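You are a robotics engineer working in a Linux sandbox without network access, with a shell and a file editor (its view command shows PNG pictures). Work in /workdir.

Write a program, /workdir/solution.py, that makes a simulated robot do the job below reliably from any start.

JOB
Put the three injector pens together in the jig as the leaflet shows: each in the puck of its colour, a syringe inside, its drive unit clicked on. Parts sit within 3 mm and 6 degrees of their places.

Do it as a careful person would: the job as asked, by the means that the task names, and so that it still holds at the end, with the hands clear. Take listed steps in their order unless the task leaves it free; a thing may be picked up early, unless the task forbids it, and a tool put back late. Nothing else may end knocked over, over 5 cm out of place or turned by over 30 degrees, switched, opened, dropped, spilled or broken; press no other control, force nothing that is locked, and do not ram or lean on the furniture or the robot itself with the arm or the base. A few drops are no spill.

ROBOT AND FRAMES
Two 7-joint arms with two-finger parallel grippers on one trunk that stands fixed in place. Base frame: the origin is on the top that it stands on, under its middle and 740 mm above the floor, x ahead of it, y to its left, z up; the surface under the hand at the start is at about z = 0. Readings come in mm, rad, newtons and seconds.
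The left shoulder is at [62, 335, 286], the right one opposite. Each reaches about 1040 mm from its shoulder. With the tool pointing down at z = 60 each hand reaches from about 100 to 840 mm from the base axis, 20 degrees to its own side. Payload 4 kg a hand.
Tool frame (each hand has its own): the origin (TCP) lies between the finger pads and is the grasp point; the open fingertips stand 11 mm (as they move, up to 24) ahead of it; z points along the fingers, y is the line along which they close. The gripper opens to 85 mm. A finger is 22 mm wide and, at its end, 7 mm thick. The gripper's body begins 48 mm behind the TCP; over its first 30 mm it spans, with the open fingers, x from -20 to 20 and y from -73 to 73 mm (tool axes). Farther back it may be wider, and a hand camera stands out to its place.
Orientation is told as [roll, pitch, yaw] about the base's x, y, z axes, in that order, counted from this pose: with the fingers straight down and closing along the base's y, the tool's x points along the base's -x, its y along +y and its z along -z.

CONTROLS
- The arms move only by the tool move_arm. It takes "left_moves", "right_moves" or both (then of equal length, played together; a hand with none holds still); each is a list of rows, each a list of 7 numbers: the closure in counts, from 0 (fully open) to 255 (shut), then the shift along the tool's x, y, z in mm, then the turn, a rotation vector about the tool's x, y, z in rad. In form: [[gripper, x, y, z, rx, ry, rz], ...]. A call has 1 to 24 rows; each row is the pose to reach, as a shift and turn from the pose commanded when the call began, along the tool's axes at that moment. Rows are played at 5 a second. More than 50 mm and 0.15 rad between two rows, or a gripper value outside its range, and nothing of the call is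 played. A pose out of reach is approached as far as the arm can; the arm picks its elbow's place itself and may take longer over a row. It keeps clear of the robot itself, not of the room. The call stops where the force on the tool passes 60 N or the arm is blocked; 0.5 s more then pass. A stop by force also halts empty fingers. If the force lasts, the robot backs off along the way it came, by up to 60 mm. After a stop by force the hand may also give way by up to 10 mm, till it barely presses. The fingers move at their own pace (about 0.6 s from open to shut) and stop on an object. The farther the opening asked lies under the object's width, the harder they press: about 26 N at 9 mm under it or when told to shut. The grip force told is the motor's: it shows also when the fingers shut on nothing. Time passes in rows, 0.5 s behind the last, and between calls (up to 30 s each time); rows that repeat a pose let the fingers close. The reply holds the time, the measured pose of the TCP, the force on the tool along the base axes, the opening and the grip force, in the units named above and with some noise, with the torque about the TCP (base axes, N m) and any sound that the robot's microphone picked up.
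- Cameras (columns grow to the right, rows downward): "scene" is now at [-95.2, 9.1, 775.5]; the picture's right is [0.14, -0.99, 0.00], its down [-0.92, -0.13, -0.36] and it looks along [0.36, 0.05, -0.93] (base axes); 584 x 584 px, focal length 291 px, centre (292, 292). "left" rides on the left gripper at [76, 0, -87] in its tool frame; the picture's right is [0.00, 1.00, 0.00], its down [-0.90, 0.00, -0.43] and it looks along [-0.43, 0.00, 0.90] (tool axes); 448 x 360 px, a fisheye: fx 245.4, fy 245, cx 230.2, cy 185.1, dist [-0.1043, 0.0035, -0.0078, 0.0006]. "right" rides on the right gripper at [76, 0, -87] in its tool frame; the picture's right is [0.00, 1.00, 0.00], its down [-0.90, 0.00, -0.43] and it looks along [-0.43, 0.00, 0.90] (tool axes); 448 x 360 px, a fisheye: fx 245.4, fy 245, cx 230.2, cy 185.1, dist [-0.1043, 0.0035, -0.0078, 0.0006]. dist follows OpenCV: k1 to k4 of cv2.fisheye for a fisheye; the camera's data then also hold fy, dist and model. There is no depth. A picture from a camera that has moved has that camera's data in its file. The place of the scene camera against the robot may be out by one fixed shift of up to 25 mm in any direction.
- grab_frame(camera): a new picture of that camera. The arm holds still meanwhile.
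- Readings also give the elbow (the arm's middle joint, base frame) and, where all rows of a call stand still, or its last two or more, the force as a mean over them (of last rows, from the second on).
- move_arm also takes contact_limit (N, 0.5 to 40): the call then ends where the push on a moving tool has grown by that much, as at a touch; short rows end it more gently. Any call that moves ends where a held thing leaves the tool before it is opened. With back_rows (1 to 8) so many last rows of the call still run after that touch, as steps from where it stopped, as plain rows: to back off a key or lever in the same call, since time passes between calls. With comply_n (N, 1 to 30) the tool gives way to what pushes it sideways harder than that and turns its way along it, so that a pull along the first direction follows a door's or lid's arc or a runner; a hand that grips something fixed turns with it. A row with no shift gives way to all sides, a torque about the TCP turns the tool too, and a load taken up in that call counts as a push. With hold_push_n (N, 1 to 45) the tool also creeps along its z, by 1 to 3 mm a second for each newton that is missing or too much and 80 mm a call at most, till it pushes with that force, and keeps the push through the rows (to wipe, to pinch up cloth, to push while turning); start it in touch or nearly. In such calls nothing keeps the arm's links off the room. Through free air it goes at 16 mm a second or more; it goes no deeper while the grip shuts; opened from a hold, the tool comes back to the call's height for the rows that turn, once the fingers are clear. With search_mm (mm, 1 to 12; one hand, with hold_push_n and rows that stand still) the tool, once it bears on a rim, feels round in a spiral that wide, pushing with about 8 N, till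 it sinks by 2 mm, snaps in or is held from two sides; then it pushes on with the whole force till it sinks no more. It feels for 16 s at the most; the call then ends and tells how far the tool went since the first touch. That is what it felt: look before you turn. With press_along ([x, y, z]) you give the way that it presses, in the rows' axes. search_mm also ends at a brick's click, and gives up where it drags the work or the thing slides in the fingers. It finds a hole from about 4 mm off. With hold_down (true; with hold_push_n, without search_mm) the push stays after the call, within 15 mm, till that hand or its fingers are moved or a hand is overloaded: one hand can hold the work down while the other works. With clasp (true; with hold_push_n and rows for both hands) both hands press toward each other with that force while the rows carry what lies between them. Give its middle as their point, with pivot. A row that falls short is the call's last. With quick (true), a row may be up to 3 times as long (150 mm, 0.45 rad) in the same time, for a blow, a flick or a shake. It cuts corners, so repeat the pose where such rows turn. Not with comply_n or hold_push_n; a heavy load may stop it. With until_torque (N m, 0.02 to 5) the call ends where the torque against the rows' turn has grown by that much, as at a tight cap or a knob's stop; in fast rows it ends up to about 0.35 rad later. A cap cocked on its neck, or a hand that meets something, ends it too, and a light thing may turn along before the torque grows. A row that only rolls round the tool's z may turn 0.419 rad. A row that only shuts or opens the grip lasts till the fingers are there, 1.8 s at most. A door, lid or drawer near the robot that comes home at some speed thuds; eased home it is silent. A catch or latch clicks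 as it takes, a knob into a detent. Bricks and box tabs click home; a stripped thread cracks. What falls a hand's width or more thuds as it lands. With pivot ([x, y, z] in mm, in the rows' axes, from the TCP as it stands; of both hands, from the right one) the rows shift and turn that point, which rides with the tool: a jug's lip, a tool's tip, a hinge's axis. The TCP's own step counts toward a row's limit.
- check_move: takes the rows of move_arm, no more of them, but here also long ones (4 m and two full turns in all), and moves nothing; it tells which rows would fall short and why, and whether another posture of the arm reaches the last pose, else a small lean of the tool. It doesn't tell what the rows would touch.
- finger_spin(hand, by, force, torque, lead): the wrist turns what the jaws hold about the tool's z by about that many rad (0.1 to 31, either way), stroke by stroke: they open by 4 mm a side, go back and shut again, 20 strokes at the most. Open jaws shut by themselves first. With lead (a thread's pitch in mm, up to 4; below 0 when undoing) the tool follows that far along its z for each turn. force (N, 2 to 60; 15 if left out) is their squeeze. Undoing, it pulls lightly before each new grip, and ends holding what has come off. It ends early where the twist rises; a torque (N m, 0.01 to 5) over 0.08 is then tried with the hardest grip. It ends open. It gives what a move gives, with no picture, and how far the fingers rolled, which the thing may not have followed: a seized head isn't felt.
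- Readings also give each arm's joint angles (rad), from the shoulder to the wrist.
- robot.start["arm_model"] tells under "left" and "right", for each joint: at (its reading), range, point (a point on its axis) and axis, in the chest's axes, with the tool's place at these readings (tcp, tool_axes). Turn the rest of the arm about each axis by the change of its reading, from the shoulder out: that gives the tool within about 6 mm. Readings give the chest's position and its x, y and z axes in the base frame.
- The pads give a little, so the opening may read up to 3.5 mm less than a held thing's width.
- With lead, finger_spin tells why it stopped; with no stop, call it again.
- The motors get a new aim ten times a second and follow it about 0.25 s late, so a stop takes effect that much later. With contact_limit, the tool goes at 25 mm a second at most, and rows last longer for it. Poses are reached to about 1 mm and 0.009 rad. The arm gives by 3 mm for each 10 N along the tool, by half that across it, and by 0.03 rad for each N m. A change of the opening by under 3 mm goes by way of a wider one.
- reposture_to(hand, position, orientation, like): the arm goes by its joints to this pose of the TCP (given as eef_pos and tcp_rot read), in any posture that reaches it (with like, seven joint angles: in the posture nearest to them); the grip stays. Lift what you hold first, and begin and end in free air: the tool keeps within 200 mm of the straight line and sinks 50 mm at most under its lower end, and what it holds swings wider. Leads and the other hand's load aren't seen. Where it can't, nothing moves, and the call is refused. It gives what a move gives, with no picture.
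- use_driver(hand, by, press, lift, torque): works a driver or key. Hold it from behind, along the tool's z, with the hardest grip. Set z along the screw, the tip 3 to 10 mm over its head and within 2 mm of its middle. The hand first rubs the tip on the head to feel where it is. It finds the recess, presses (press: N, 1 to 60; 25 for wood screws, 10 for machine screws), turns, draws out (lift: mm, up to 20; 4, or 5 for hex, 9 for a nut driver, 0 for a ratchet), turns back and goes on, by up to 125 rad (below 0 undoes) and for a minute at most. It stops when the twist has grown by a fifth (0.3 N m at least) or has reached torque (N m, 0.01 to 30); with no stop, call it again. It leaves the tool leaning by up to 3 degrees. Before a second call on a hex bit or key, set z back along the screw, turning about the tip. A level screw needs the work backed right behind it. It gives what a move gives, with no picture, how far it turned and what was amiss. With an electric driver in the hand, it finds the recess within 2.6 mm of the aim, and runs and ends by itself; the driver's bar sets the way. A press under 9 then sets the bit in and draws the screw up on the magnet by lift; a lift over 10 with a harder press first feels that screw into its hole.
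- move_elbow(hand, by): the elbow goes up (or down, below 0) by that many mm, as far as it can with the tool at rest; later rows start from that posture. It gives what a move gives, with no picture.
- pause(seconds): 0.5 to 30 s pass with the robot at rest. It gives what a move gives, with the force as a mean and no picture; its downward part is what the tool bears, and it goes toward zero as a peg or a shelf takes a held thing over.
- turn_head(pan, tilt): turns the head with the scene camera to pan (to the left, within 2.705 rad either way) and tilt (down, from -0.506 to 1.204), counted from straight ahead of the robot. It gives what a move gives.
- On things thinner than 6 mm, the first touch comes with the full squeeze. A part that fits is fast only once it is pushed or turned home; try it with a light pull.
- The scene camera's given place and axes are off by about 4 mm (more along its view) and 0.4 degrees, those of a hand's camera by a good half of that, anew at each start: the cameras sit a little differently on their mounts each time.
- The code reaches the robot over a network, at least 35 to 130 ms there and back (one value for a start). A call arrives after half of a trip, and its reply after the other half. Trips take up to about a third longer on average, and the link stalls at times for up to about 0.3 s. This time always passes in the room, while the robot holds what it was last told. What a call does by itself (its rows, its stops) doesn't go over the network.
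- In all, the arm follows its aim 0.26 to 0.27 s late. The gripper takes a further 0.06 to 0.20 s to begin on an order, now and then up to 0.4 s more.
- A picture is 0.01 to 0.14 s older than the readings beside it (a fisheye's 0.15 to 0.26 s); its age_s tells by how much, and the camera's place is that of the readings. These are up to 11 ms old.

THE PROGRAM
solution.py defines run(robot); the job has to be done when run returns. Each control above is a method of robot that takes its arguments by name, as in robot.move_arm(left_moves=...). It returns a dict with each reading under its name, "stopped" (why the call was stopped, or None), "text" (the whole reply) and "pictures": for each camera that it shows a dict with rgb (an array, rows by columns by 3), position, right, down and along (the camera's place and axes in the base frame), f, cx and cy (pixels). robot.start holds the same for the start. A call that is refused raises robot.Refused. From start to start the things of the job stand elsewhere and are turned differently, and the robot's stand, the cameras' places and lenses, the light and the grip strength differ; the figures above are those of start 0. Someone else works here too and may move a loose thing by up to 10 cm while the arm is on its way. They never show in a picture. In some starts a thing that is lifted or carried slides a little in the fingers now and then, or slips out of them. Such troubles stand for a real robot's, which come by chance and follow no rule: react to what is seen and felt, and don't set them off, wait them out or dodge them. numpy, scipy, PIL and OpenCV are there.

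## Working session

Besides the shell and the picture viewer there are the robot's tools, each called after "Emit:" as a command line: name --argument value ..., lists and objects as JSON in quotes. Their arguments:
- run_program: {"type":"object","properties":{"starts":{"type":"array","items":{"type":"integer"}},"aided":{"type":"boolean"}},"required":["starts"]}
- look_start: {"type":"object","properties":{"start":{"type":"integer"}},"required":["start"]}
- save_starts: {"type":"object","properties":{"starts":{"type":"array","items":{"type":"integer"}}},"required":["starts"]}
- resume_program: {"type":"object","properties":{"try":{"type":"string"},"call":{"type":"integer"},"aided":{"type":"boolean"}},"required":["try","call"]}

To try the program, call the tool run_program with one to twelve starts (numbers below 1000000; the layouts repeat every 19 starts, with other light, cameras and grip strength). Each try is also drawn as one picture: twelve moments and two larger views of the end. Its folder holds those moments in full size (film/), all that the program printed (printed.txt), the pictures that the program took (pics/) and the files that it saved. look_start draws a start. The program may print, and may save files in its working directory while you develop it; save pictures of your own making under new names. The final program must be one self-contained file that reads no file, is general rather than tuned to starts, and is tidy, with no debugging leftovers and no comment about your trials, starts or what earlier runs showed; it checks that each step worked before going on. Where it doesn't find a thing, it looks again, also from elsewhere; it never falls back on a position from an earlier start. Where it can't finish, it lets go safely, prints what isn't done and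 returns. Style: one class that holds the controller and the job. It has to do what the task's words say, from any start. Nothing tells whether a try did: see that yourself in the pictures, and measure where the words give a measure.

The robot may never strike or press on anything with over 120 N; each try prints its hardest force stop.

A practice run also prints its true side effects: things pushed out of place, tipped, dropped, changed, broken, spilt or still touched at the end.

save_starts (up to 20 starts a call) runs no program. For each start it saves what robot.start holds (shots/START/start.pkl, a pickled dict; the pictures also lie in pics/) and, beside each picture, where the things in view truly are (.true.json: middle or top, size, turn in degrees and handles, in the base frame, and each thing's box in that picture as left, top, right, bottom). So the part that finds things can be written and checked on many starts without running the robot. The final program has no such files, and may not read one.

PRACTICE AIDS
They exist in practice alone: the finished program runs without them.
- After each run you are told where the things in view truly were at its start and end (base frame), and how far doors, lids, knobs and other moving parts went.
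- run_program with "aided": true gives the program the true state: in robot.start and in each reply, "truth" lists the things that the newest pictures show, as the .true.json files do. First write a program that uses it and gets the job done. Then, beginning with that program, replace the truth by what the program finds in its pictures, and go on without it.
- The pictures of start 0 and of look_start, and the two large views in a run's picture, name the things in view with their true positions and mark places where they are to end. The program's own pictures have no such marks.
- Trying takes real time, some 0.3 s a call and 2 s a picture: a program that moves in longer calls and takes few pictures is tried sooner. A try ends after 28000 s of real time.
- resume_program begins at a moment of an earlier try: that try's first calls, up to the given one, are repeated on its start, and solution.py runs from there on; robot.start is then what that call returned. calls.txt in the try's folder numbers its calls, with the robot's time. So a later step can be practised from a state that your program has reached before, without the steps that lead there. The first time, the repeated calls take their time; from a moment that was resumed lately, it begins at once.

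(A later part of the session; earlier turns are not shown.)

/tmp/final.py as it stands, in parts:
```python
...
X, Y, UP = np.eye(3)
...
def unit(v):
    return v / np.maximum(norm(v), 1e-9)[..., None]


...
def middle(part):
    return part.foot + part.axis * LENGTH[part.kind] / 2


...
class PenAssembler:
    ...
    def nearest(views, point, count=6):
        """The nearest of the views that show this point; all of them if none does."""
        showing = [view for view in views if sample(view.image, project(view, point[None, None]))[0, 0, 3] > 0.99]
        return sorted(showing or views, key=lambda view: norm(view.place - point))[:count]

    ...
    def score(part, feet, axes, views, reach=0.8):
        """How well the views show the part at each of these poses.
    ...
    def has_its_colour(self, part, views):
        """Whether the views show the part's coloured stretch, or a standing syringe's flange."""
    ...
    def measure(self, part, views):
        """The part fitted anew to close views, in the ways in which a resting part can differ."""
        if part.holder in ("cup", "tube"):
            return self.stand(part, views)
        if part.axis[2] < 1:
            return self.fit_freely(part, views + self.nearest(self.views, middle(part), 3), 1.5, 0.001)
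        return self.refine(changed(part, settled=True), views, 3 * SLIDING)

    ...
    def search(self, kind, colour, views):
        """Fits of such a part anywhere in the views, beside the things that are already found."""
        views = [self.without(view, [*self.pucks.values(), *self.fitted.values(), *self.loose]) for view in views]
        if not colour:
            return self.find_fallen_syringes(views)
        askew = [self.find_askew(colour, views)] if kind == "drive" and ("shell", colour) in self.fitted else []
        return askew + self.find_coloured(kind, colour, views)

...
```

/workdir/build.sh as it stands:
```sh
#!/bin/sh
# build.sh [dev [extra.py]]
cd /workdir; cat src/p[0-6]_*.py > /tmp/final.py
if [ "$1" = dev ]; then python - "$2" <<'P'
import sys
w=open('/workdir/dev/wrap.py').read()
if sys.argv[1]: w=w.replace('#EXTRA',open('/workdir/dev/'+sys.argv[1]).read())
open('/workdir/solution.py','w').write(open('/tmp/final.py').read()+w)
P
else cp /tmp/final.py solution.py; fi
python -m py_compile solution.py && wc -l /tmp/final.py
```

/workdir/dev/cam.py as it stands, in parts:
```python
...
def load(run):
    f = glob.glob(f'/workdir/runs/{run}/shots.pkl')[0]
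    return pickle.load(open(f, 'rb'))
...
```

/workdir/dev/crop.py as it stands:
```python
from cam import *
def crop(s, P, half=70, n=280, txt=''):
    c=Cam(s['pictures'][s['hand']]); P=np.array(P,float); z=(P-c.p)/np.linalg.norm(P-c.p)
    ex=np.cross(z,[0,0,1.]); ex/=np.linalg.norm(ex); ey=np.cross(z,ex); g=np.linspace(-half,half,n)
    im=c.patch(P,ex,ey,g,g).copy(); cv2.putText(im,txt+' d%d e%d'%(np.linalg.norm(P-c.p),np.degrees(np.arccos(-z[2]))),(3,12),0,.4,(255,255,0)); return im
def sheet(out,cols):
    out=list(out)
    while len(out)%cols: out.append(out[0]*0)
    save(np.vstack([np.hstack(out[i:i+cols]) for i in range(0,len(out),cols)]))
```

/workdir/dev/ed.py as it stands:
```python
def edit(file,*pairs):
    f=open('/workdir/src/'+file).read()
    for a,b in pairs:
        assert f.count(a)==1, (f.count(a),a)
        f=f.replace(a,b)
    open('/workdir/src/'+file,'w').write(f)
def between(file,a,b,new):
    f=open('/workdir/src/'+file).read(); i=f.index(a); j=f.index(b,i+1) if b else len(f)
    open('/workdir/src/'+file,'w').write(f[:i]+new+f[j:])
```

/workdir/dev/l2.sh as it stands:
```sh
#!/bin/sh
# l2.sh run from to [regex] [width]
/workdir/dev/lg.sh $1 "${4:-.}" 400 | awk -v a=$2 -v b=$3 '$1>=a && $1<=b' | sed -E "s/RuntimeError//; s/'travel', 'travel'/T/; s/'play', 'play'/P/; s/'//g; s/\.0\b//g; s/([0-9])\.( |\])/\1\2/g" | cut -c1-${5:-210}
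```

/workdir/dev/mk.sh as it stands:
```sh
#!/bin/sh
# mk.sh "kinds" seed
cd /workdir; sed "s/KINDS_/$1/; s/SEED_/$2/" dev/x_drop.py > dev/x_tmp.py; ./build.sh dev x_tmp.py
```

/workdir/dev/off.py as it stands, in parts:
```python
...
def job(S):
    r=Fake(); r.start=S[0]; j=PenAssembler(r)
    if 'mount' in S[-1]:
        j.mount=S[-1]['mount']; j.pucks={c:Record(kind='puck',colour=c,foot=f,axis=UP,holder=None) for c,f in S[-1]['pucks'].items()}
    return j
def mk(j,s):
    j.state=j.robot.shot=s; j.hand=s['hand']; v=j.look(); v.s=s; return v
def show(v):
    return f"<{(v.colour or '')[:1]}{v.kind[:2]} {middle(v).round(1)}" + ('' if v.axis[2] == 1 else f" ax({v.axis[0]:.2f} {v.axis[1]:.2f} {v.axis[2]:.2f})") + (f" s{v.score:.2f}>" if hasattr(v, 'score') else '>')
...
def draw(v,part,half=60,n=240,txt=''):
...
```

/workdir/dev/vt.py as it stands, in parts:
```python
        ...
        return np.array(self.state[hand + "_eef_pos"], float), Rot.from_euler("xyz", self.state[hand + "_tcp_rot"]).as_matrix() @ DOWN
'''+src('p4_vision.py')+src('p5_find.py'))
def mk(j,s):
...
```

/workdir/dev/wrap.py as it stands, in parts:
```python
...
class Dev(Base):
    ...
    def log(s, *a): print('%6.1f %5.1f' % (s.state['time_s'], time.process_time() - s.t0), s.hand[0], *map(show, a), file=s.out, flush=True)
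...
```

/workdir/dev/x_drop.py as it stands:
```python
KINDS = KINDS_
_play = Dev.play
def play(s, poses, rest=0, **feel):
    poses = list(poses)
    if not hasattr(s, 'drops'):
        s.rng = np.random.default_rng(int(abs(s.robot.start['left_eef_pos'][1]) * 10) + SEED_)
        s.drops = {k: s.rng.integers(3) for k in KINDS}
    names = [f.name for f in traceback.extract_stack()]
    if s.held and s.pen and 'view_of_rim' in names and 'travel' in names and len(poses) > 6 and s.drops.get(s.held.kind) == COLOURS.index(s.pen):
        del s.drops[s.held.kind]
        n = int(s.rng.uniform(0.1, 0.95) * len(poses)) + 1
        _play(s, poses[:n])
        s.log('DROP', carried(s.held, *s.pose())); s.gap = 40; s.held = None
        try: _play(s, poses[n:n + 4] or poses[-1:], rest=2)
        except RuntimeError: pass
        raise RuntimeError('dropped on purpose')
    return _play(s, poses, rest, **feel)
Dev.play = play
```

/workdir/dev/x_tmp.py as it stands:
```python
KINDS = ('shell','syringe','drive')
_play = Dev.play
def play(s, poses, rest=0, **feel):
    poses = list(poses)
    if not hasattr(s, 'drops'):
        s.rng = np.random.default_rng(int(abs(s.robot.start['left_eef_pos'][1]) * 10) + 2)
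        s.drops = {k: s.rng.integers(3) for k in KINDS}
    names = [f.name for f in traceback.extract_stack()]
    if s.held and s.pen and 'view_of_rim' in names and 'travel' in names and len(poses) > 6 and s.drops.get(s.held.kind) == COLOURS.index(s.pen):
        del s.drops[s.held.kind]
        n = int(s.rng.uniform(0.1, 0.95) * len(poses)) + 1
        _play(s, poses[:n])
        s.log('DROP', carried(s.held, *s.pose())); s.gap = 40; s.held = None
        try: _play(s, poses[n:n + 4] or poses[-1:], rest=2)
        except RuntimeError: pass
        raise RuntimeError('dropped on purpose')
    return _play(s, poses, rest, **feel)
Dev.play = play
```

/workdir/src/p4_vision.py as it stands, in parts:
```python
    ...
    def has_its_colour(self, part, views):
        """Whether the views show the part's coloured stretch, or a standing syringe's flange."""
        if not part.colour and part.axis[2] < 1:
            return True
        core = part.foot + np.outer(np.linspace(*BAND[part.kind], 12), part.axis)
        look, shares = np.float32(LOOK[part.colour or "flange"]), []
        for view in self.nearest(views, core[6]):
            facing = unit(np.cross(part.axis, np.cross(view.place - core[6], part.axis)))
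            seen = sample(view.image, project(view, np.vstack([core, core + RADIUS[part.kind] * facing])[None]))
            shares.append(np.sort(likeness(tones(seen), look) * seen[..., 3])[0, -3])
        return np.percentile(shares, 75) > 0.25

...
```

```bash
cd /workdir; cat dev/lg.sh; for s in 152 160 163; do echo == $s; dev/lg.sh 029_start$s 'MISHAP|SURVEY|find_parts|PICK|RAKE|set_down|inspect|left the tool|thud' 190; done
```

```text
#!/bin/sh
# lg.sh run-prefix [grep pattern]
for d in /workdir/runs/$1*/; do echo "== $(basename $d)"; grep -E "${2:-.}" $d/log.txt | sed -E 's/^ *([0-9]+)\.[0-9] +[0-9.]+ /\1 /; s/  +/ /g; s/\[ /[/g; s/ \]/]/g' | cut -c1-${3:-170}; done
== 152
== 029_start152
128 l find_parts 0 9
128 l SURVEY #0-20 leaflet [435. 0.] -2 wall 625.0 slabs [269.9 1.3]-90 [275. 262.5]21 [300. -227.5]1 fitted 0
128 l PICK <odr [150.7 -19.8 37.] s0.34> left gap 41 cost 1.5 pitch 0 contact [0. 0. 5.] s 60 lean 0
185 l set_down None -> <odr [383.3 125.3 31.6] ax(-0.27 -0.74 0.62)>
205 l inspect #26 <odr [383.3 125.3 31.6] ax(-0.27 -0.74 0.62)> <odr [406.8 131.6 10.5] ax(-0.31 -0.95 0.00) s0.53> err[-0.2 1.6 -0.5] tilt 90/90
205 l PICK <odr [406.8 131.6 10.5] ax(-0.31 -0.95 0.00) s0.53> left gap 35 cost 11.4 pitch -128 contact [6.9 0. 19.1] s 38 lean 39
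254 l MISHAP make_room () None RuntimeError('inverted on purpose') ['make_room']
304 l find_parts 0 8 <odr [414.2 -309.1 39.5] ax(-0.01 0.02 -1.00) s0.43>
372 r find_parts 0 9 <odr [414.7 -309.6 40.5] ax(-0.01 0.01 -1.00) s0.35>
404 r find_parts 0 8
404 r SURVEY #29-52 leaflet [435. 0.] -2 wall 625.0 slabs [269.9 1.3]-90 [275. 262.5]22 [300. -227.5]1 fitted 0
404 r PICK <pdr [302. -96.4 47.] s0.40> right gap 41 cost 0.4 pitch 0 contact [0. 0. 5.] s 60 lean 0
444 r set_down None -> <pdr [385.8 35.2 37.] s0.38>
444 r PICK <osh [286.4 232.2 57.] s0.37> right gap 41 cost 0.0 pitch 0 contact [0. 0. 5.] s 60 lean 0
471 r PICK <tsh [221. 206.7 57.] s0.43> right gap 41 cost 0.0 pitch 0 contact [0. 0. 5.] s 60 lean 0
498 r PICK <psh [376.6 217.4 57.] s0.35> right gap 41 cost 1.0 pitch -15 contact [0. 0. 5.] s 60 lean 15
505 r MISHAP fit ('shell',) purple RuntimeError('the shell is no longer where it was seen') ['fit', 'fetch', 'advance', 'pick', 'reach_for', 'reach_for', 'reach_for']
550 r find_parts 2 6 <odr [415.1 -309.7 40.8] ax(0.03 0.02 -1.00) s0.28>
621 l find_parts 2 7 <odr [414.2 -309.3 41.4] ax(0.02 -0.01 -1.00) s0.34>
658 r find_parts 2 6
658 r SURVEY #68-91 leaflet [435. 0.] -2 wall 625.0 slabs [269.9 1.3]-90 [275. 262.5]22 [300. -227.5]1 fitted 2
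658 r PICK <psh [351.5 258.2 57.] s0.36> left gap 41 cost 1.8 pitch -15 contact [0. 0. 5.] s 60 lean 15
712 l PICK <sy [195.6 272.6 52.] s0.36> left gap 35 cost 1.8 pitch -30 contact [0. 0. 7.] s 79 lean 30
746 l PICK <sy [260.7 297. 52.] s0.43> left gap 35 cost 1.4 pitch -15 contact [0. 0. 7.] s 79 lean 15
779 l PICK <sy [326. 322.7 52.] s0.42> left gap 35 cost 0.8 pitch -15 contact [0. 0. 7.] s 79 lean 15
811 l MISHAP fit ('drive',) orange RuntimeError('no drive is seen') ['fit', 'fetch']
857 l find_parts 6 3 <odr [413.8 -308.5 40.6] ax(-0.00 0.02 -1.00) s0.44>
857 l find_parts 6 3 <odr [413.8 -308.6 40.5] ax(-0.00 0.01 -1.00) s0.44>
895 r find_parts 6 3 <odr [414.4 -309.3 39.9] ax(-0.01 0.00 -1.00) s0.33>
895 r SURVEY #114-127 leaflet [435. 0.] -2 wall 627.5 slabs [269.9 1.3]-90 [275. 265.]22 [300. -227.5]1 fitted 6
917 r inspect #129 <odr [414.4 -309.3 39.9] ax(-0.01 0.00 -1.00) s0.33> <odr [414.4 -309.4 40.4] ax(-0.01 0.00 -1.00) s0.33> err[0.4 0.6 3.4] tilt 179/180
917 r PICK <odr [414.4 -309.4 40.4] ax(-0.01 0.00 -1.00) s0.33> left gap 35 cost 5.7 pitch -130 contact [5. 0. 16.9] s 50 lean 49
971 l set_down orange -> <odr [369.8 -386.7 10.6] ax(-0.18 -0.98 0.04)>
994 r inspect #136 <odr [369.8 -386.7 10.6] ax(-0.18 -0.98 0.04)> <odr [370.3 -384.8 10.5] ax(-0.18 -0.98 0.00) s0.48> err[0.3 1.2 0.5] tilt 90/90
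994 r PICK <odr [370.3 -384.8 10.5] ax(-0.18 -0.98 0.00) s0.48> right gap 35 cost 4.1 pitch 42 contact [4.1 0. 17.8] s 50 lean 48
1046 r set_down orange -> <odr [369.4 155.7 37.] s0.31>
1046 r PICK <odr [369.4 155.7 37.] s0.31> right gap 41 cost 0.0 pitch 0 contact [0. 0. 5.] s 60 lean 0
1085 r PICK <tdr [250.8 -145.7 37.] s0.37> right gap 41 cost 0.8 pitch -15 contact [0. 0. 5.] s 60 lean 15
1110 r MISHAP fit ('drive',) teal RuntimeError('cocked on purpose') ['fit', 'put_drive_on']
1163 r find_parts 7 2
1163 r find_parts 7 2
1163 r SURVEY #151-161 leaflet [432.5 0.] -2 wall 625.0 slabs [269.9 1.3]-90 [275. 262.5]21 [302.5 -227.5]-1 fitted 7
1163 r PICK <tdr [269.6 0.8 125.] s0.39> left gap 41 cost 1.0 pitch 0 contact [0. 0. 5.] s 60 lean 0
1227 l PICK <pdr [385.4 35.3 37.] s0.36> left gap 41 cost 0.0 pitch 0 contact [0. 0. 5.] s 60 lean 0
== 160
== 029_start160
117 l find_parts 0 9 <pdr [322.1 -253.3 11.7] ax(0.15 0.99 -0.05) s0.50>
166 l find_parts 0 9 <pdr [322. -253.7 10.] ax(0.14 0.99 0.01) s0.47>
166 l SURVEY #0-23 leaflet [432.5 -50.] 0 wall 622.5 slabs [269.7 -48.5]-90 [285. 247.5]30 [287.5 -325.]172 fitted 0
166 l PICK <tdr [401. 54.9 37.] s0.47> left gap 41 cost 0.9 pitch 0 contact [0. 0. 5.] s 60 lean 0
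201 l set_down None -> <tdr [370.2 111.1 31.2] ax(-0.14 -0.78 0.62)>
221 l inspect #29 <tdr [370.2 111.1 31.2] ax(-0.14 -0.78 0.62)> <tdr [370.3 120.9 10.5] ax(-0.17 -0.99 0.00) s0.48> err[-0.7 1.9 -0.5] tilt 90/90
221 l PICK <tdr [370.3 120.9 10.5] ax(-0.17 -0.99 0.00) s0.48> left gap 35 cost 8.5 pitch -232 contact [-6.9 0. 19.1] s 24 lean 39
261 l MISHAP make_room () None RuntimeError('inverted on purpose') ['make_room']
311 l find_parts 0 9 <pdr [321.7 -253.4 10.5] ax(0.15 0.99 -0.04) s0.50> <tdr [369.9 110.5 39.] ax(-0.00 -0.01 -1.00) s0.39>
311 l find_parts 0 9 <pdr [321.6 -253.5 10.8] ax(0.15 0.99 -0.05) s0.50> <tdr [370.1 110.8 38.3] ax(-0.01 -0.02 -1.00) s0.42>
346 l find_parts 0 9 <pdr [322. -253.8 10.] ax(0.14 0.99 -0.02) s0.47> <tdr [370.1 110.9 38.1] ax(-0.01 -0.02 -1.00) s0.42>
377 l find_parts 0 9 <pdr [322.1 -253.7 10.2] ax(0.14 0.99 0.02) s0.48> <tdr [370.2 110.8 37.5] ax(0.00 0.00 -1.00) s0.38>
377 l SURVEY #32-48 leaflet [430. -50.] 0 wall 620.0 slabs [269.7 -48.5]-90 [285. 247.5]30 [287.5 -322.5]172 fitted 0
402 l inspect #50 <pdr [322.1 -253.7 10.2] ax(0.14 0.99 0.02) s0.48> <pdr [322.1 -253.5 10.3] ax(0.14 0.99 0.04) s0.47> err[-0.9 0.5 0.3] tilt 87/90
402 l PICK <pdr [322.1 -253.5 10.3] ax(0.14 0.99 0.04) s0.47> right gap 35 cost 8.2 pitch 42 contact [4.1 0. 17.8] s 62 lean 45
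448 r >> heard: thud
448 r >> stopped in row 12 (right hand): the held thing left the tool
448 r MISHAP make_room () None RuntimeError('stopped in row 12 (right hand): the held thing left the tool; the commanded pose is now the measured one') ['make_room', 'make_room', 'advance', 
549 l find_parts 0 9 <tdr [370.6 110.9 37.9] ax(-0.02 -0.02 -1.00) s0.43>
583 l find_parts 0 9 <tdr [370.4 110.8 38.9] ax(-0.01 -0.00 -1.00) s0.39>
583 l SURVEY #53-76 leaflet [432.5 -50.] 0 wall 620.0 slabs [269.7 -48.5]-90 [285. 247.5]30 [287.5 -325.]172 fitted 0
610 l inspect #78 <tdr [370.4 110.8 38.9] ax(-0.01 -0.00 -1.00) s0.39> <tdr [370.4 111. 40.8] ax(0.01 -0.00 -1.00) s0.35> err[-0.6 1. 3.8] tilt 180/180
610 l PICK <tdr [370.4 111. 40.8] ax(0.01 -0.00 -1.00) s0.35> right gap 35 cost 8.1 pitch -130 contact [5. 0. 16.9] s 36 lean 50
660 r set_down None -> <tdr [369.4 -199.9 11.2] ax(-0.18 0.98 0.04)>
674 r inspect #85 <tdr [369.4 -199.9 11.2] ax(-0.18 0.98 0.04)> <tdr [371.9 -203.1 10.5] ax(-0.19 0.98 0.00) s0.48> err[-0.1 -0.1 -0.5] tilt 90/90
674 r PICK <tdr [371.9 -203.1 10.5] ax(-0.19 0.98 0.00) s0.48> right gap 35 cost 5.4 pitch 42 contact [4.1 0. 17.8] s 50 lean 48
702 r >> heard: thud
702 r >> stopped in row 10 (right hand): the held thing left the tool
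702 r MISHAP make_room () None RuntimeError('stopped in row 10 (right hand): the held thing left the tool; the commanded pose is now the measured one') ['make_room', 'make_room', 'advance', 
752 r find_parts 0 9 <tdr [385.1 28. 10.5] ax(-1.00 -0.00 0.00) s0.50>
752 r find_parts 0 9 <tdr [385. 27.9 10.5] ax(-1.00 -0.00 0.00) s0.49>
806 r find_parts 0 9 <tdr [385.2 27.8 10.5] ax(-1.00 0.00 0.00) s0.51>
806 r SURVEY #88-101 leaflet [432.5 -50.] 0 wall 622.5 slabs [269.7 -48.5]-90 [287.5 247.5]30 [287.5 -325.]172 fitted 0
806 r PICK <osh [302.2 218.5 57.] s0.39> right gap 41 cost 2.6 pitch 0 contact [0. 0. 5.] s 60 lean 0
860 r PICK <tsh [241.3 184.2 57.] s0.39> right gap 41 cost 0.2 pitch 0 contact [0. 0. 5.] s 60 lean 0
885 r PICK <psh [387.6 213.6 57.] s0.38> right gap 41 cost 1.0 pitch -15 contact [0. 0. 5.] s 60 lean 15
892 r MISHAP fit ('shell',) purple RuntimeError('the shell is no longer where it was seen') ['fit', 'fetch', 'advance', 'pick', 'reach_for', 'reach_for', 'reach_for']
939 r find_parts 2 7 <tdr [384.8 27.8 10.5] ax(-1.00 0.00 0.00) s0.50>
939 r find_parts 2 7 <tdr [384.8 27.8 10.5] ax(-1.00 0.00 0.00) s0.50>
979 r find_parts 2 7 <tdr [385.3 27.7 10.5] ax(-1.00 -0.00 0.00) s0.51>
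979 r SURVEY #112-125 leaflet [432.5 -50.] 0 wall 625.0 slabs [269.7 -48.5]-90 [285. 247.5]30 [287.5 -325.]172 fitted 2
979 r PICK <psh [362.5 253.3 57.] s0.38> left gap 41 cost 1.7 pitch 0 contact [0. 0. 5.] s 60 lean 0
1031 l PICK <sy [206.8 243.9 52.] s0.36> right gap 35 cost 1.5 pitch 0 contact [0. 0. 7.] s 79 lean 0
1072 r PICK <sy [267.2 278.7 52.] s0.35> right gap 35 cost 0.5 pitch 0 contact [0. 0. 7.] s 79 lean 0
1101 r PICK <sy [327.6 313.8 52.] s0.42> right gap 35 cost 1.4 pitch -15 contact [0. 0. 7.] s 79 lean 15
1140 r PICK <odr [264.9 -214.6 37.] s0.37> left gap 41 cost 1.0 pitch 0 contact [0. 0. 5.] s 60 lean 0
1206 l inspect #155 <tdr [385.3 27.7 10.5] ax(-1.00 -0.00 0.00) s0.51> <tdr [385. 28.3 10.5] ax(-1.00 0.00 0.00) s0.50> err[0. 1.3 -0.5] tilt 90/90
1206 l PICK <tdr [385. 28.3 10.5] ax(-1.00 0.00 0.00) s0.50> left gap 35 cost 2.0 pitch -90 contact [-0. 0. 14.7] s 50 lean 0
1248 l set_down teal -> <tdr [370.2 -204.8 9.6] ax(0.00 1.00 -0.00)>
1264 l inspect #162 <tdr [370.2 -204.8 9.6] ax(0.00 1.00 -0.00)> <tdr [373.6 -205.1 10.5] ax(-0.00 1.00 0.00) s0.48> err[-0.4 0.9 -0.5] tilt 90/90
1264 l PICK <tdr [373.6 -205.1 10.5] ax(-0.00 1.00 0.00) s0.48> right gap 35 cost 5.2 pitch 52 contact [5.1 0. 16.8] s 50 lean 38
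1323 r set_down teal -> <tdr [461. 261.7 37.] s0.42>
1323 r PICK <tdr [461. 261.7 37.] s0.42> left gap 41 cost 1.0 pitch 0 contact [0. 0. 5.] s 60 lean 0
1357 l MISHAP fit ('drive',) teal RuntimeError('cocked on purpose') ['fit', 'put_drive_on']
1402 l find_parts 7 2
1402 l find_parts 7 2
1402 l SURVEY #172-182 leaflet [430. -50.] 0 wall 620.0 slabs [269.7 -48.5]-90 [285. 247.5]30 [287.5 -322.5]172 fitted 7
1402 l PICK <tdr [269.5 -48.5 125.] s0.43> left gap 41 cost 1.1 pitch 0 contact [0. 0. 5.] s 60 lean 0
1442 l PICK <pdr [154.8 92.7 37.] s0.41> left gap 41 cost 0.9 pitch -15 contact [0. 0. 5.] s 60 lean 15
== 163
== 029_start163
123 l find_parts 0 9
123 l SURVEY #0-20 leaflet [375. -85.] 1 wall 572.5 slabs [218.8 -50.4]-90 [245. 252.5]15 [250. -277.5]-1 fitted 0
123 l PICK <tdr [269.3 -348.4 37.] s0.39> left gap 41 cost 2.8 pitch -15 contact [0. 0. 5.] s 60 lean 15
194 l set_down None -> <tdr [218.3 -386.5 23.6] ax(0.59 0.70 0.39)>
226 r inspect #26 <tdr [218.3 -386.5 23.6] ax(0.59 0.70 0.39)> <tdr [207.9 -389.4 10.5] ax(0.63 0.78 0.00) s0.49> err[-1.1 -0.4 -0.5] tilt 90/90
226 r PICK <tdr [207.9 -389.4 10.5] ax(0.63 0.78 0.00) s0.49> right gap 35 cost 7.3 pitch -138 contact [4.1 0. 17.8] s 24 lean 48
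282 r MISHAP make_room () None RuntimeError('inverted on purpose') ['make_room']
332 r find_parts 0 9 <tdr [310.5 124.9 38.2] ax(0.00 -0.02 -1.00) s0.42>
332 r find_parts 0 9 <tdr [310.6 124.7 38.1] ax(-0.01 -0.02 -1.00) s0.44>
378 r find_parts 0 9 <tdr [310.4 124.8 38.3] ax(0.01 -0.01 -1.00) s0.40>
378 r SURVEY #29-42 leaflet [375. -82.5] 1 wall 572.5 slabs [218.8 -50.4]-90 [245. 252.5]16 [250. -277.5]1 fitted 0
406 r inspect #44 <tdr [310.4 124.8 38.3] ax(0.01 -0.01 -1.00) s0.40> <tdr [310.5 124.6 37.8] ax(0.01 -0.01 -1.00) s0.39> err[-0.5 -0.4 0.8] tilt 179/180
406 r PICK <tdr [310.5 124.6 37.8] ax(0.01 -0.01 -1.00) s0.39> right gap 35 cost 7.1 pitch 130 contact [-5. 0. 16.9] s 50 lean 51
446 r set_down None -> <tdr [354.2 396.1 11.] ax(-0.17 0.99 -0.00)>
470 l inspect #51 <tdr [354.2 396.1 11.] ax(-0.17 0.99 -0.00)> <tdr [353.1 396.4 10.5] ax(-0.17 0.98 0.00) s0.45> err[-0.9 -1.6 0.5] tilt 90/90
470 l PICK <tdr [353.1 396.4 10.5] ax(-0.17 0.98 0.00) s0.45> left gap 35 cost 4.5 pitch 52 contact [5.1 0. 16.8] s 50 lean 38
522 l set_down None -> <tdr [218.9 -370.6 37.] s0.37>
522 l PICK <odr [221.3 -11.3 47.] s0.39> left gap 41 cost 0.8 pitch -15 contact [0. 0. 5.] s 60 lean 15
550 l set_down None -> <odr [308.1 124.5 37.] s0.41>
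550 l PICK <osh [253.7 221.9 57.] s0.41> right gap 41 cost 1.0 pitch 0 contact [0. 0. 5.] s 60 lean 0
592 r PICK <tsh [185.8 202.9 57.] s0.40> right gap 41 cost 0.9 pitch 0 contact [0. 0. 5.] s 60 lean 0
620 r PICK <psh [346.3 199.6 57.] s0.39> right gap 41 cost 1.0 pitch -15 contact [0. 0. 5.] s 60 lean 15
627 r MISHAP fit ('shell',) purple RuntimeError('the shell is no longer where it was seen') ['fit', 'fetch', 'advance', 'pick', 'reach_for', 'reach_for', 'reach_for']
674 r find_parts 2 7
674 r find_parts 2 7
674 r SURVEY #73-83 leaflet [375. -80.] 0 wall 572.5 slabs [218.8 -50.4]-90 [245. 252.5]16 [250. -277.5]1 fitted 2
674 r PICK <psh [321.4 240.6 57.] s0.35> left gap 41 cost 1.8 pitch -15 contact [0. 0. 5.] s 60 lean 15
734 l PICK <sy [167.8 269.3 52.] s0.33> right gap 35 cost 1.9 pitch -15 contact [0. 0. 7.] s 79 lean 15
781 r PICK <sy [235.4 287.9 52.] s0.35> right gap 35 cost 0.7 pitch 0 contact [0. 0. 7.] s 79 lean 0
817 r PICK <sy [302.6 306.7 52.] s0.41> right gap 35 cost 1.2 pitch -15 contact [0. 0. 7.] s 79 lean 15
855 r PICK <odr [308.2 125.5 37.] s0.42> right gap 41 cost 0.0 pitch 0 contact [0. 0. 5.] s 60 lean 0
892 r PICK <tdr [219.7 -370.4 37.] s0.40> right gap 41 cost 1.6 pitch -30 contact [0. 0. 5.] s 60 lean 30
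920 r MISHAP fit ('drive',) teal RuntimeError('cocked on purpose') ['fit', 'put_drive_on']
966 r find_parts 7 2
966 r find_parts 7 2
966 r SURVEY #115-125 leaflet [375. -80.] 0 wall 572.5 slabs [218.8 -50.4]-90 [245. 252.5]16 [250. -280.]-1 fitted 7
966 r PICK <tdr [219.3 -49.9 125.] s0.44> left gap 41 cost 1.0 pitch 0 contact [0. 0. 5.] s 60 lean 0
1023 l PICK <pdr [296.2 -80.1 37.] s0.40> left gap 41 cost 0.0 pitch 0 contact [0. 0. 5.] s 60 lean 0
```

```bash
cd /workdir; dev/l2.sh 029_start160 400 450 . 330; dev/l2.sh 029_start160 672 704 . 330; grep -h "left the tool" runs/0*/log.txt | grep MISHAP | sed -E 's/.*\[/[/' | sort | uniq -c; for d in runs/02[0-9]_*; do n=$(grep -c "left the tool" $d/printed.txt 2>/dev/null); [ "$n" != 0 ] && echo $d $n; done
```

```text
402 l inspect #50 <pdr [322.1 -253.7 10.2] ax(0.14 0.99 0.02) s0.48> <pdr [322.1 -253.5 10.3] ax(0.14 0.99 0.04) s0.47> err[-0.9 0.5 0.3] tilt 87/90
402 l PICK <pdr [322.1 -253.5 10.3] ax(0.14 0.99 0.04) s0.47> right gap 35 cost 8.2 pitch 42 contact [4.1 0 17.8] s 62 lean 45
425 l posture [-0.2 0.3 0.7 1.6 -0.2 1.3 -0.7] [380 590 295]
433 r measure #51 <pdr [322.3 -253.6 11.2] ax(0.14 0.99 0.03) s0.45> d [0 -0.1 1.5] err[-0.7 0.4 1.2] tilt 88/90
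437 r measure #52 <pdr [322.5 -253.8 11.3] ax(0.15 0.99 0.00) s0.43> d [-0.1 -0.3 1] err[-0.5 0.2 1.3] tilt 90/90
448 r >> heard: thud
448 r >> stopped in row 12 (right hand): the held thing left the tool
448 r play failed 31 from [327.8 -218.7 82] to [173.4 92.6 142.8] at [172.3 92.1 145] q [0.8 0.8 -0.1 1.9 0.5 1.2 0.2] [0.4 0.9 -0.9 1.6 -0 1.1 1.9] want [0.9 0.6 0 1.6 -0.3 1.4 1.7]
448 r MISHAP make_room () None (stopped in row 12 (right hand): the held thing left the tool; the commanded pose is now the measured one) [make_room, make_room, advance, w, set_down, T, P]
674 r inspect #85 <tdr [369.4 -199.9 11.2] ax(-0.18 0.98 0.04)> <tdr [371.9 -203.1 10.5] ax(-0.19 0.98 0.00) s0.48> err[-0.1 -0.1 -0.5] tilt 90/90
674 r PICK <tdr [371.9 -203.1 10.5] ax(-0.19 0.98 0.00) s0.48> right gap 35 cost 5.4 pitch 42 contact [4.1 0 17.8] s 50 lean 48
687 r measure #86 <tdr [372.2 -203.3 10.5] ax(-0.18 0.98 0.00) s0.47> d [-0 -0.3 0] err[0.2 -0.3 -0.5] tilt 90/90
691 r measure #87 <tdr [372.2 -203.4 10.5] ax(-0.18 0.98 0.00) s0.47> d [-0.1 -0.1 0] err[0.2 -0.4 -0.5] tilt 90/90
702 r >> heard: thud
702 r >> stopped in row 10 (right hand): the held thing left the tool
702 r play failed 33 from [367.9 -180.3 82.5] to [355.8 115.2 130.5] at [355.7 112.4 177.7] q [0.9 0.9 -0.1 1.8 0.7 1.2 0.3] [1.6 0.7 0.4 1.5 0.5 1.1 -1.9] want [1.2 0.7 0 1.6 0.6 1.3 -1.1]
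702 r MISHAP make_room () None (stopped in row 10 (right hand): the held thing left the tool; the commanded pose is now the measured one) [make_room, make_room, advance, w, set_down, T, P]
      3 ['fit', 'fetch', 'advance', 'w', 'set_down', 'travel', 'travel', 'play', 'play', 'play']
      2 ['fit', 'line_up', 'view_of_rim', 'travel', 'travel', 'play', 'play', 'play']
      1 ['fit', 'line_up', 'view_of_rim', 'travel', 'travel', 'play', 'play']
      2 ['make_room', 'make_room', 'advance', 'w', 'set_down', 'travel', 'travel', 'play', 'play']
      1 ['make_room', 'move_aside', 'w', 'set_down', 'travel', 'travel', 'play', 'play']
runs/021_start18 1
runs/026_start131 3
runs/026_start140 2
runs/029_start160 2
```

```bash
cd /workdir; cat > dev/n7.py <<'E'
import sys; sys.path.insert(0,'dev')
from off import *
S=load('029_start152'); j=job(S); j.wall=625
V=[mk(j,s) for s in S[29:52]]; j.views=V
p=Record(kind='drive',colour='orange',foot=np.array([414,-309.5,74.]),axis=-UP,holder=None)
print([t for s in S[29:52] for t in s['truth'] if 'orange drive' in t['name']][-1])
for n in (10,20,23):
    for k in range(3):
        f=j.measure(p,V[:n]); print(n,show(f),j.has_its_colour(f,V[:n]))
N=j.nearest(V,middle(p)); sheet([draw(v,p,txt='%.2f'%j.score(p,p.foot[None],p.axis[None],[v])[0]) for v in N],3)
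E
python dev/n7.py
```

```text
{'name': 'orange drive unit', 'centre': [414.0, -310.0, 37.0], 'size': [21.0, 21.0, 74.0], 'yaw': -100.0, 'tilt': 180, 'foot_top_z': [0.0, 74.0]}
10 <odr [ 414.2 -309.3   39.4] ax(-0.01 0.00 -1.00) s0.38> True
10 <odr [ 414.2 -309.4   39.4] ax(-0.01 0.00 -1.00) s0.38> True
10 <odr [ 414.2 -309.3   39.4] ax(-0.01 0.00 -1.00) s0.38> True
20 <odr [ 414.3 -309.6   39.9] ax(-0.01 0.00 -1.00) s0.33> True
20 <odr [ 414.3 -309.5   39.9] ax(-0.01 0.00 -1.00) s0.33> True
20 <odr [ 414.3 -309.5   39.9] ax(-0.01 0.00 -1.00) s0.33> True
23 <odr [ 413.9 -309.2   38.8] ax(0.00 -0.02 -1.00) s0.33> False
23 <odr [ 413.9 -309.2   38.8] ax(0.00 -0.02 -1.00) s0.33> False
23 <odr [ 413.9 -309.2   38.8] ax(0.00 -0.02 -1.00) s0.33> False
```

View /tmp/a.png

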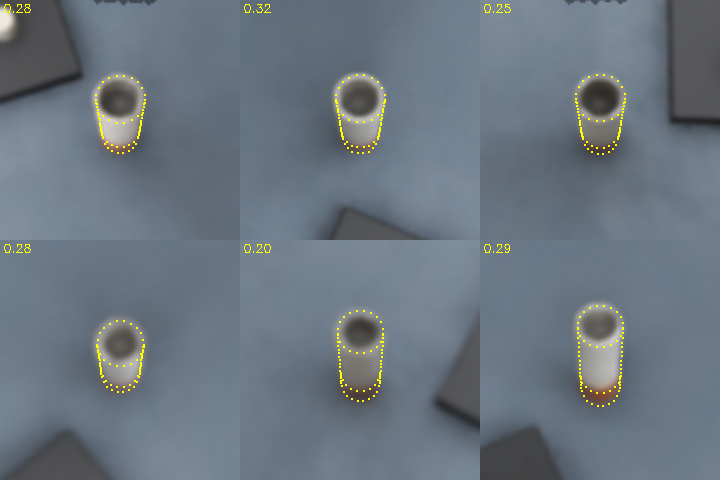

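```bash
cd /workdir; python - <<'E'
import sys; sys.path.insert(0,'dev')
from ed import *
edit('p4_vision.py',("""        for view in self.nearest(views, core[6]):
            facing""","""        not_end_on = [view for view in views if unit(view.place - core[6]) @ part.axis > -0.92]
        for view in self.nearest(not_end_on or views, core[6]):
            facing"""))
E
python dev/n7.py | tail -9 | cut -c1-90
python - <<'E'
import glob,re
for d in sorted(glob.glob('/workdir/runs/02[569]_*/log.txt')):
    L=open(d).read().split('\n'); out=[]
    for i,l in enumerate(L):
        m=re.search(r'PICK <(\w+) .*pitch (-?\d+) contact \[ *(\S+) +\S+ +(\S+) *\] s (\d+)',l)
        if m and float(m[4].rstrip(']'))>8:
            for k in L[i+1:]:
                if 'left the tool' in k: out.append(f'{m[1]} p{m[2]} z{m[4]} SLIP'); break
                h=re.search(r'held .*dfoot \[(.*?)\] daxis \[(.*?)\].* gap (\S+)',k)
                if h: 
                    f=[float(x) for x in h[1].split()]; a=[float(x) for x in h[2].split()]
                    out.append(f'{m[1]} p{m[2]} z{m[4]} d{sum(x*x for x in f)**.5:.0f}mm {sum(x*x for x in a)**.5:.0f}° g{float(h[3]):.0f}'); break
                if 'MISHAP' in k or 'DROP' in k: break
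    if out: print(d.split('/')[-2],' | '.join(out))
E
```

```text
10 <odr [ 414.2 -309.3   39.4] ax(-0.01 0.00 -1.00) s0.38> True
10 <odr [ 414.2 -309.4   39.4] ax(-0.01 0.00 -1.00) s0.38> True
10 <odr [ 414.2 -309.3   39.4] ax(-0.01 0.00 -1.00) s0.38> True
20 <odr [ 414.3 -309.6   39.9] ax(-0.01 0.00 -1.00) s0.33> True
20 <odr [ 414.3 -309.5   39.9] ax(-0.01 0.00 -1.00) s0.33> True
20 <odr [ 414.3 -309.5   39.9] ax(-0.01 0.00 -1.00) s0.33> True
23 <odr [ 413.9 -309.2   38.8] ax(0.00 -0.02 -1.00) s0.33> True
23 <odr [ 413.9 -309.2   38.8] ax(0.00 -0.02 -1.00) s0.33> True
23 <odr [ 413.9 -309.2   38.8] ax(0.00 -0.02 -1.00) s0.33> True
025_start117 odr p42 z17.8 d1mm 1° g21
025_start121 pdr p-52 z16.8 d2mm 1° g20
025_start122 pdr p42 z17.8 d6mm 1° g21
025_start123 odr p90 z14.7 d3mm 2° g21 | odr p52 z16.8 d5mm 0° g21
026_start126 tsh p-90 z14.7 d1mm 0° g19 | tsh p52 z16.8 d2mm 1° g20 | sy p110 z20.9 d1mm 1° g11 | sy p42 z21. d1mm 1° g11 | pdr p70 z16.5 d1mm 1° g21 | pdr p52 z16.8 d1mm 1° g21
026_start129 osh p-110 z16.5 d2mm 1° g20 | osh p52 z16.8 d1mm 1° g20 | sy p90 z19.4 d3mm 2° g10 | sy p42 z21. d1mm 1° g10
026_start130 tsh p52 z19.1 d3mm 1° g19 | sy p-110 z20.9 d2mm 1° g10 | sy p42 z21. d1mm 1° g10
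026_start131 psh p-110 z16.5 SLIP | psh p-110 z16.5 SLIP | psh p52 z16.8 d1mm 0° g20 | sy p42 z22. d0mm 0° g10 | pdr p52 z16.8 d0mm 0° g21 | pdr p52 z16.8 d1mm 0° g21
026_start132 osh p70 z16.5 d1mm 0° g20 | osh p52 z16.8 d4mm 1° g19 | sy p52 z20.5 d1mm 1° g10 | pdr p-110 z16.5 d1mm 1° g21 | pdr p42 z17.8 d1mm 0° g21
026_start133 osh p70 z16.5 d1mm 0° g19 | osh p52 z16.8 d1mm 0° g19 | sy p52 z20.5 d4mm 4° g11 | odr p-110 z16.5 d1mm 1° g21 | odr p-52 z16.8 d1mm 0° g21
026_start136 odr p42 z17.8 d0mm 0° g21 | osh p52 z16.8 d2mm 1° g19
026_start140 pdr p52 z16.8 d2mm 1° g21 | osh p-52 z19.1 d1mm 0° g20 | sy p-130 z20.6 d2mm 1° g10 | sy p42 z21. d0mm 0° g10 | odr p-90 z14.7 d4mm 5° g21 | odr p52 z16.8 SLIP | odr p52 z16.8 d1mm 0° g21 | odr p52 z16.8 d0mm 1° g21
026_start142 odr p90 z14.7 d1mm 1° g21 | odr p52 z16.8 d0mm 0° g21 | osh p90 z14.7 d1mm 0° g20 | osh p52 z16.8 d1mm 0° g19 | sy p42 z21. d1mm 1° g10 | tdr p-52 z16.8 d1mm 1° g21
026_start143 sy p-110 z20.9 d1mm 1° g10 | sy p42 z21. d1mm 1° g10 | odr p52 z16.8 d1mm 1° g21
029_start152 odr p-130 z16.9 d2mm 2° g21 | odr p42 z17.8 d0mm 0° g21
029_start160 pdr p42 z17.8 SLIP | tdr p-130 z16.9 d5mm 2° g20 | tdr p42 z17.8 SLIP | tdr p-90 z14.7 d1mm 0° g21 | tdr p52 z16.8 d0mm 0° g21
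029_start163 tdr p130 z16.9 d1mm 0° g20 | tdr p52 z16.8 d1mm 1° g21
```

```bash
cd /workdir; dev/mk.sh "('shell','syringe','drive')" 3; rm -f runs/029_start15[348]/shots.pkl
```

```text
1545 /tmp/final.py
```

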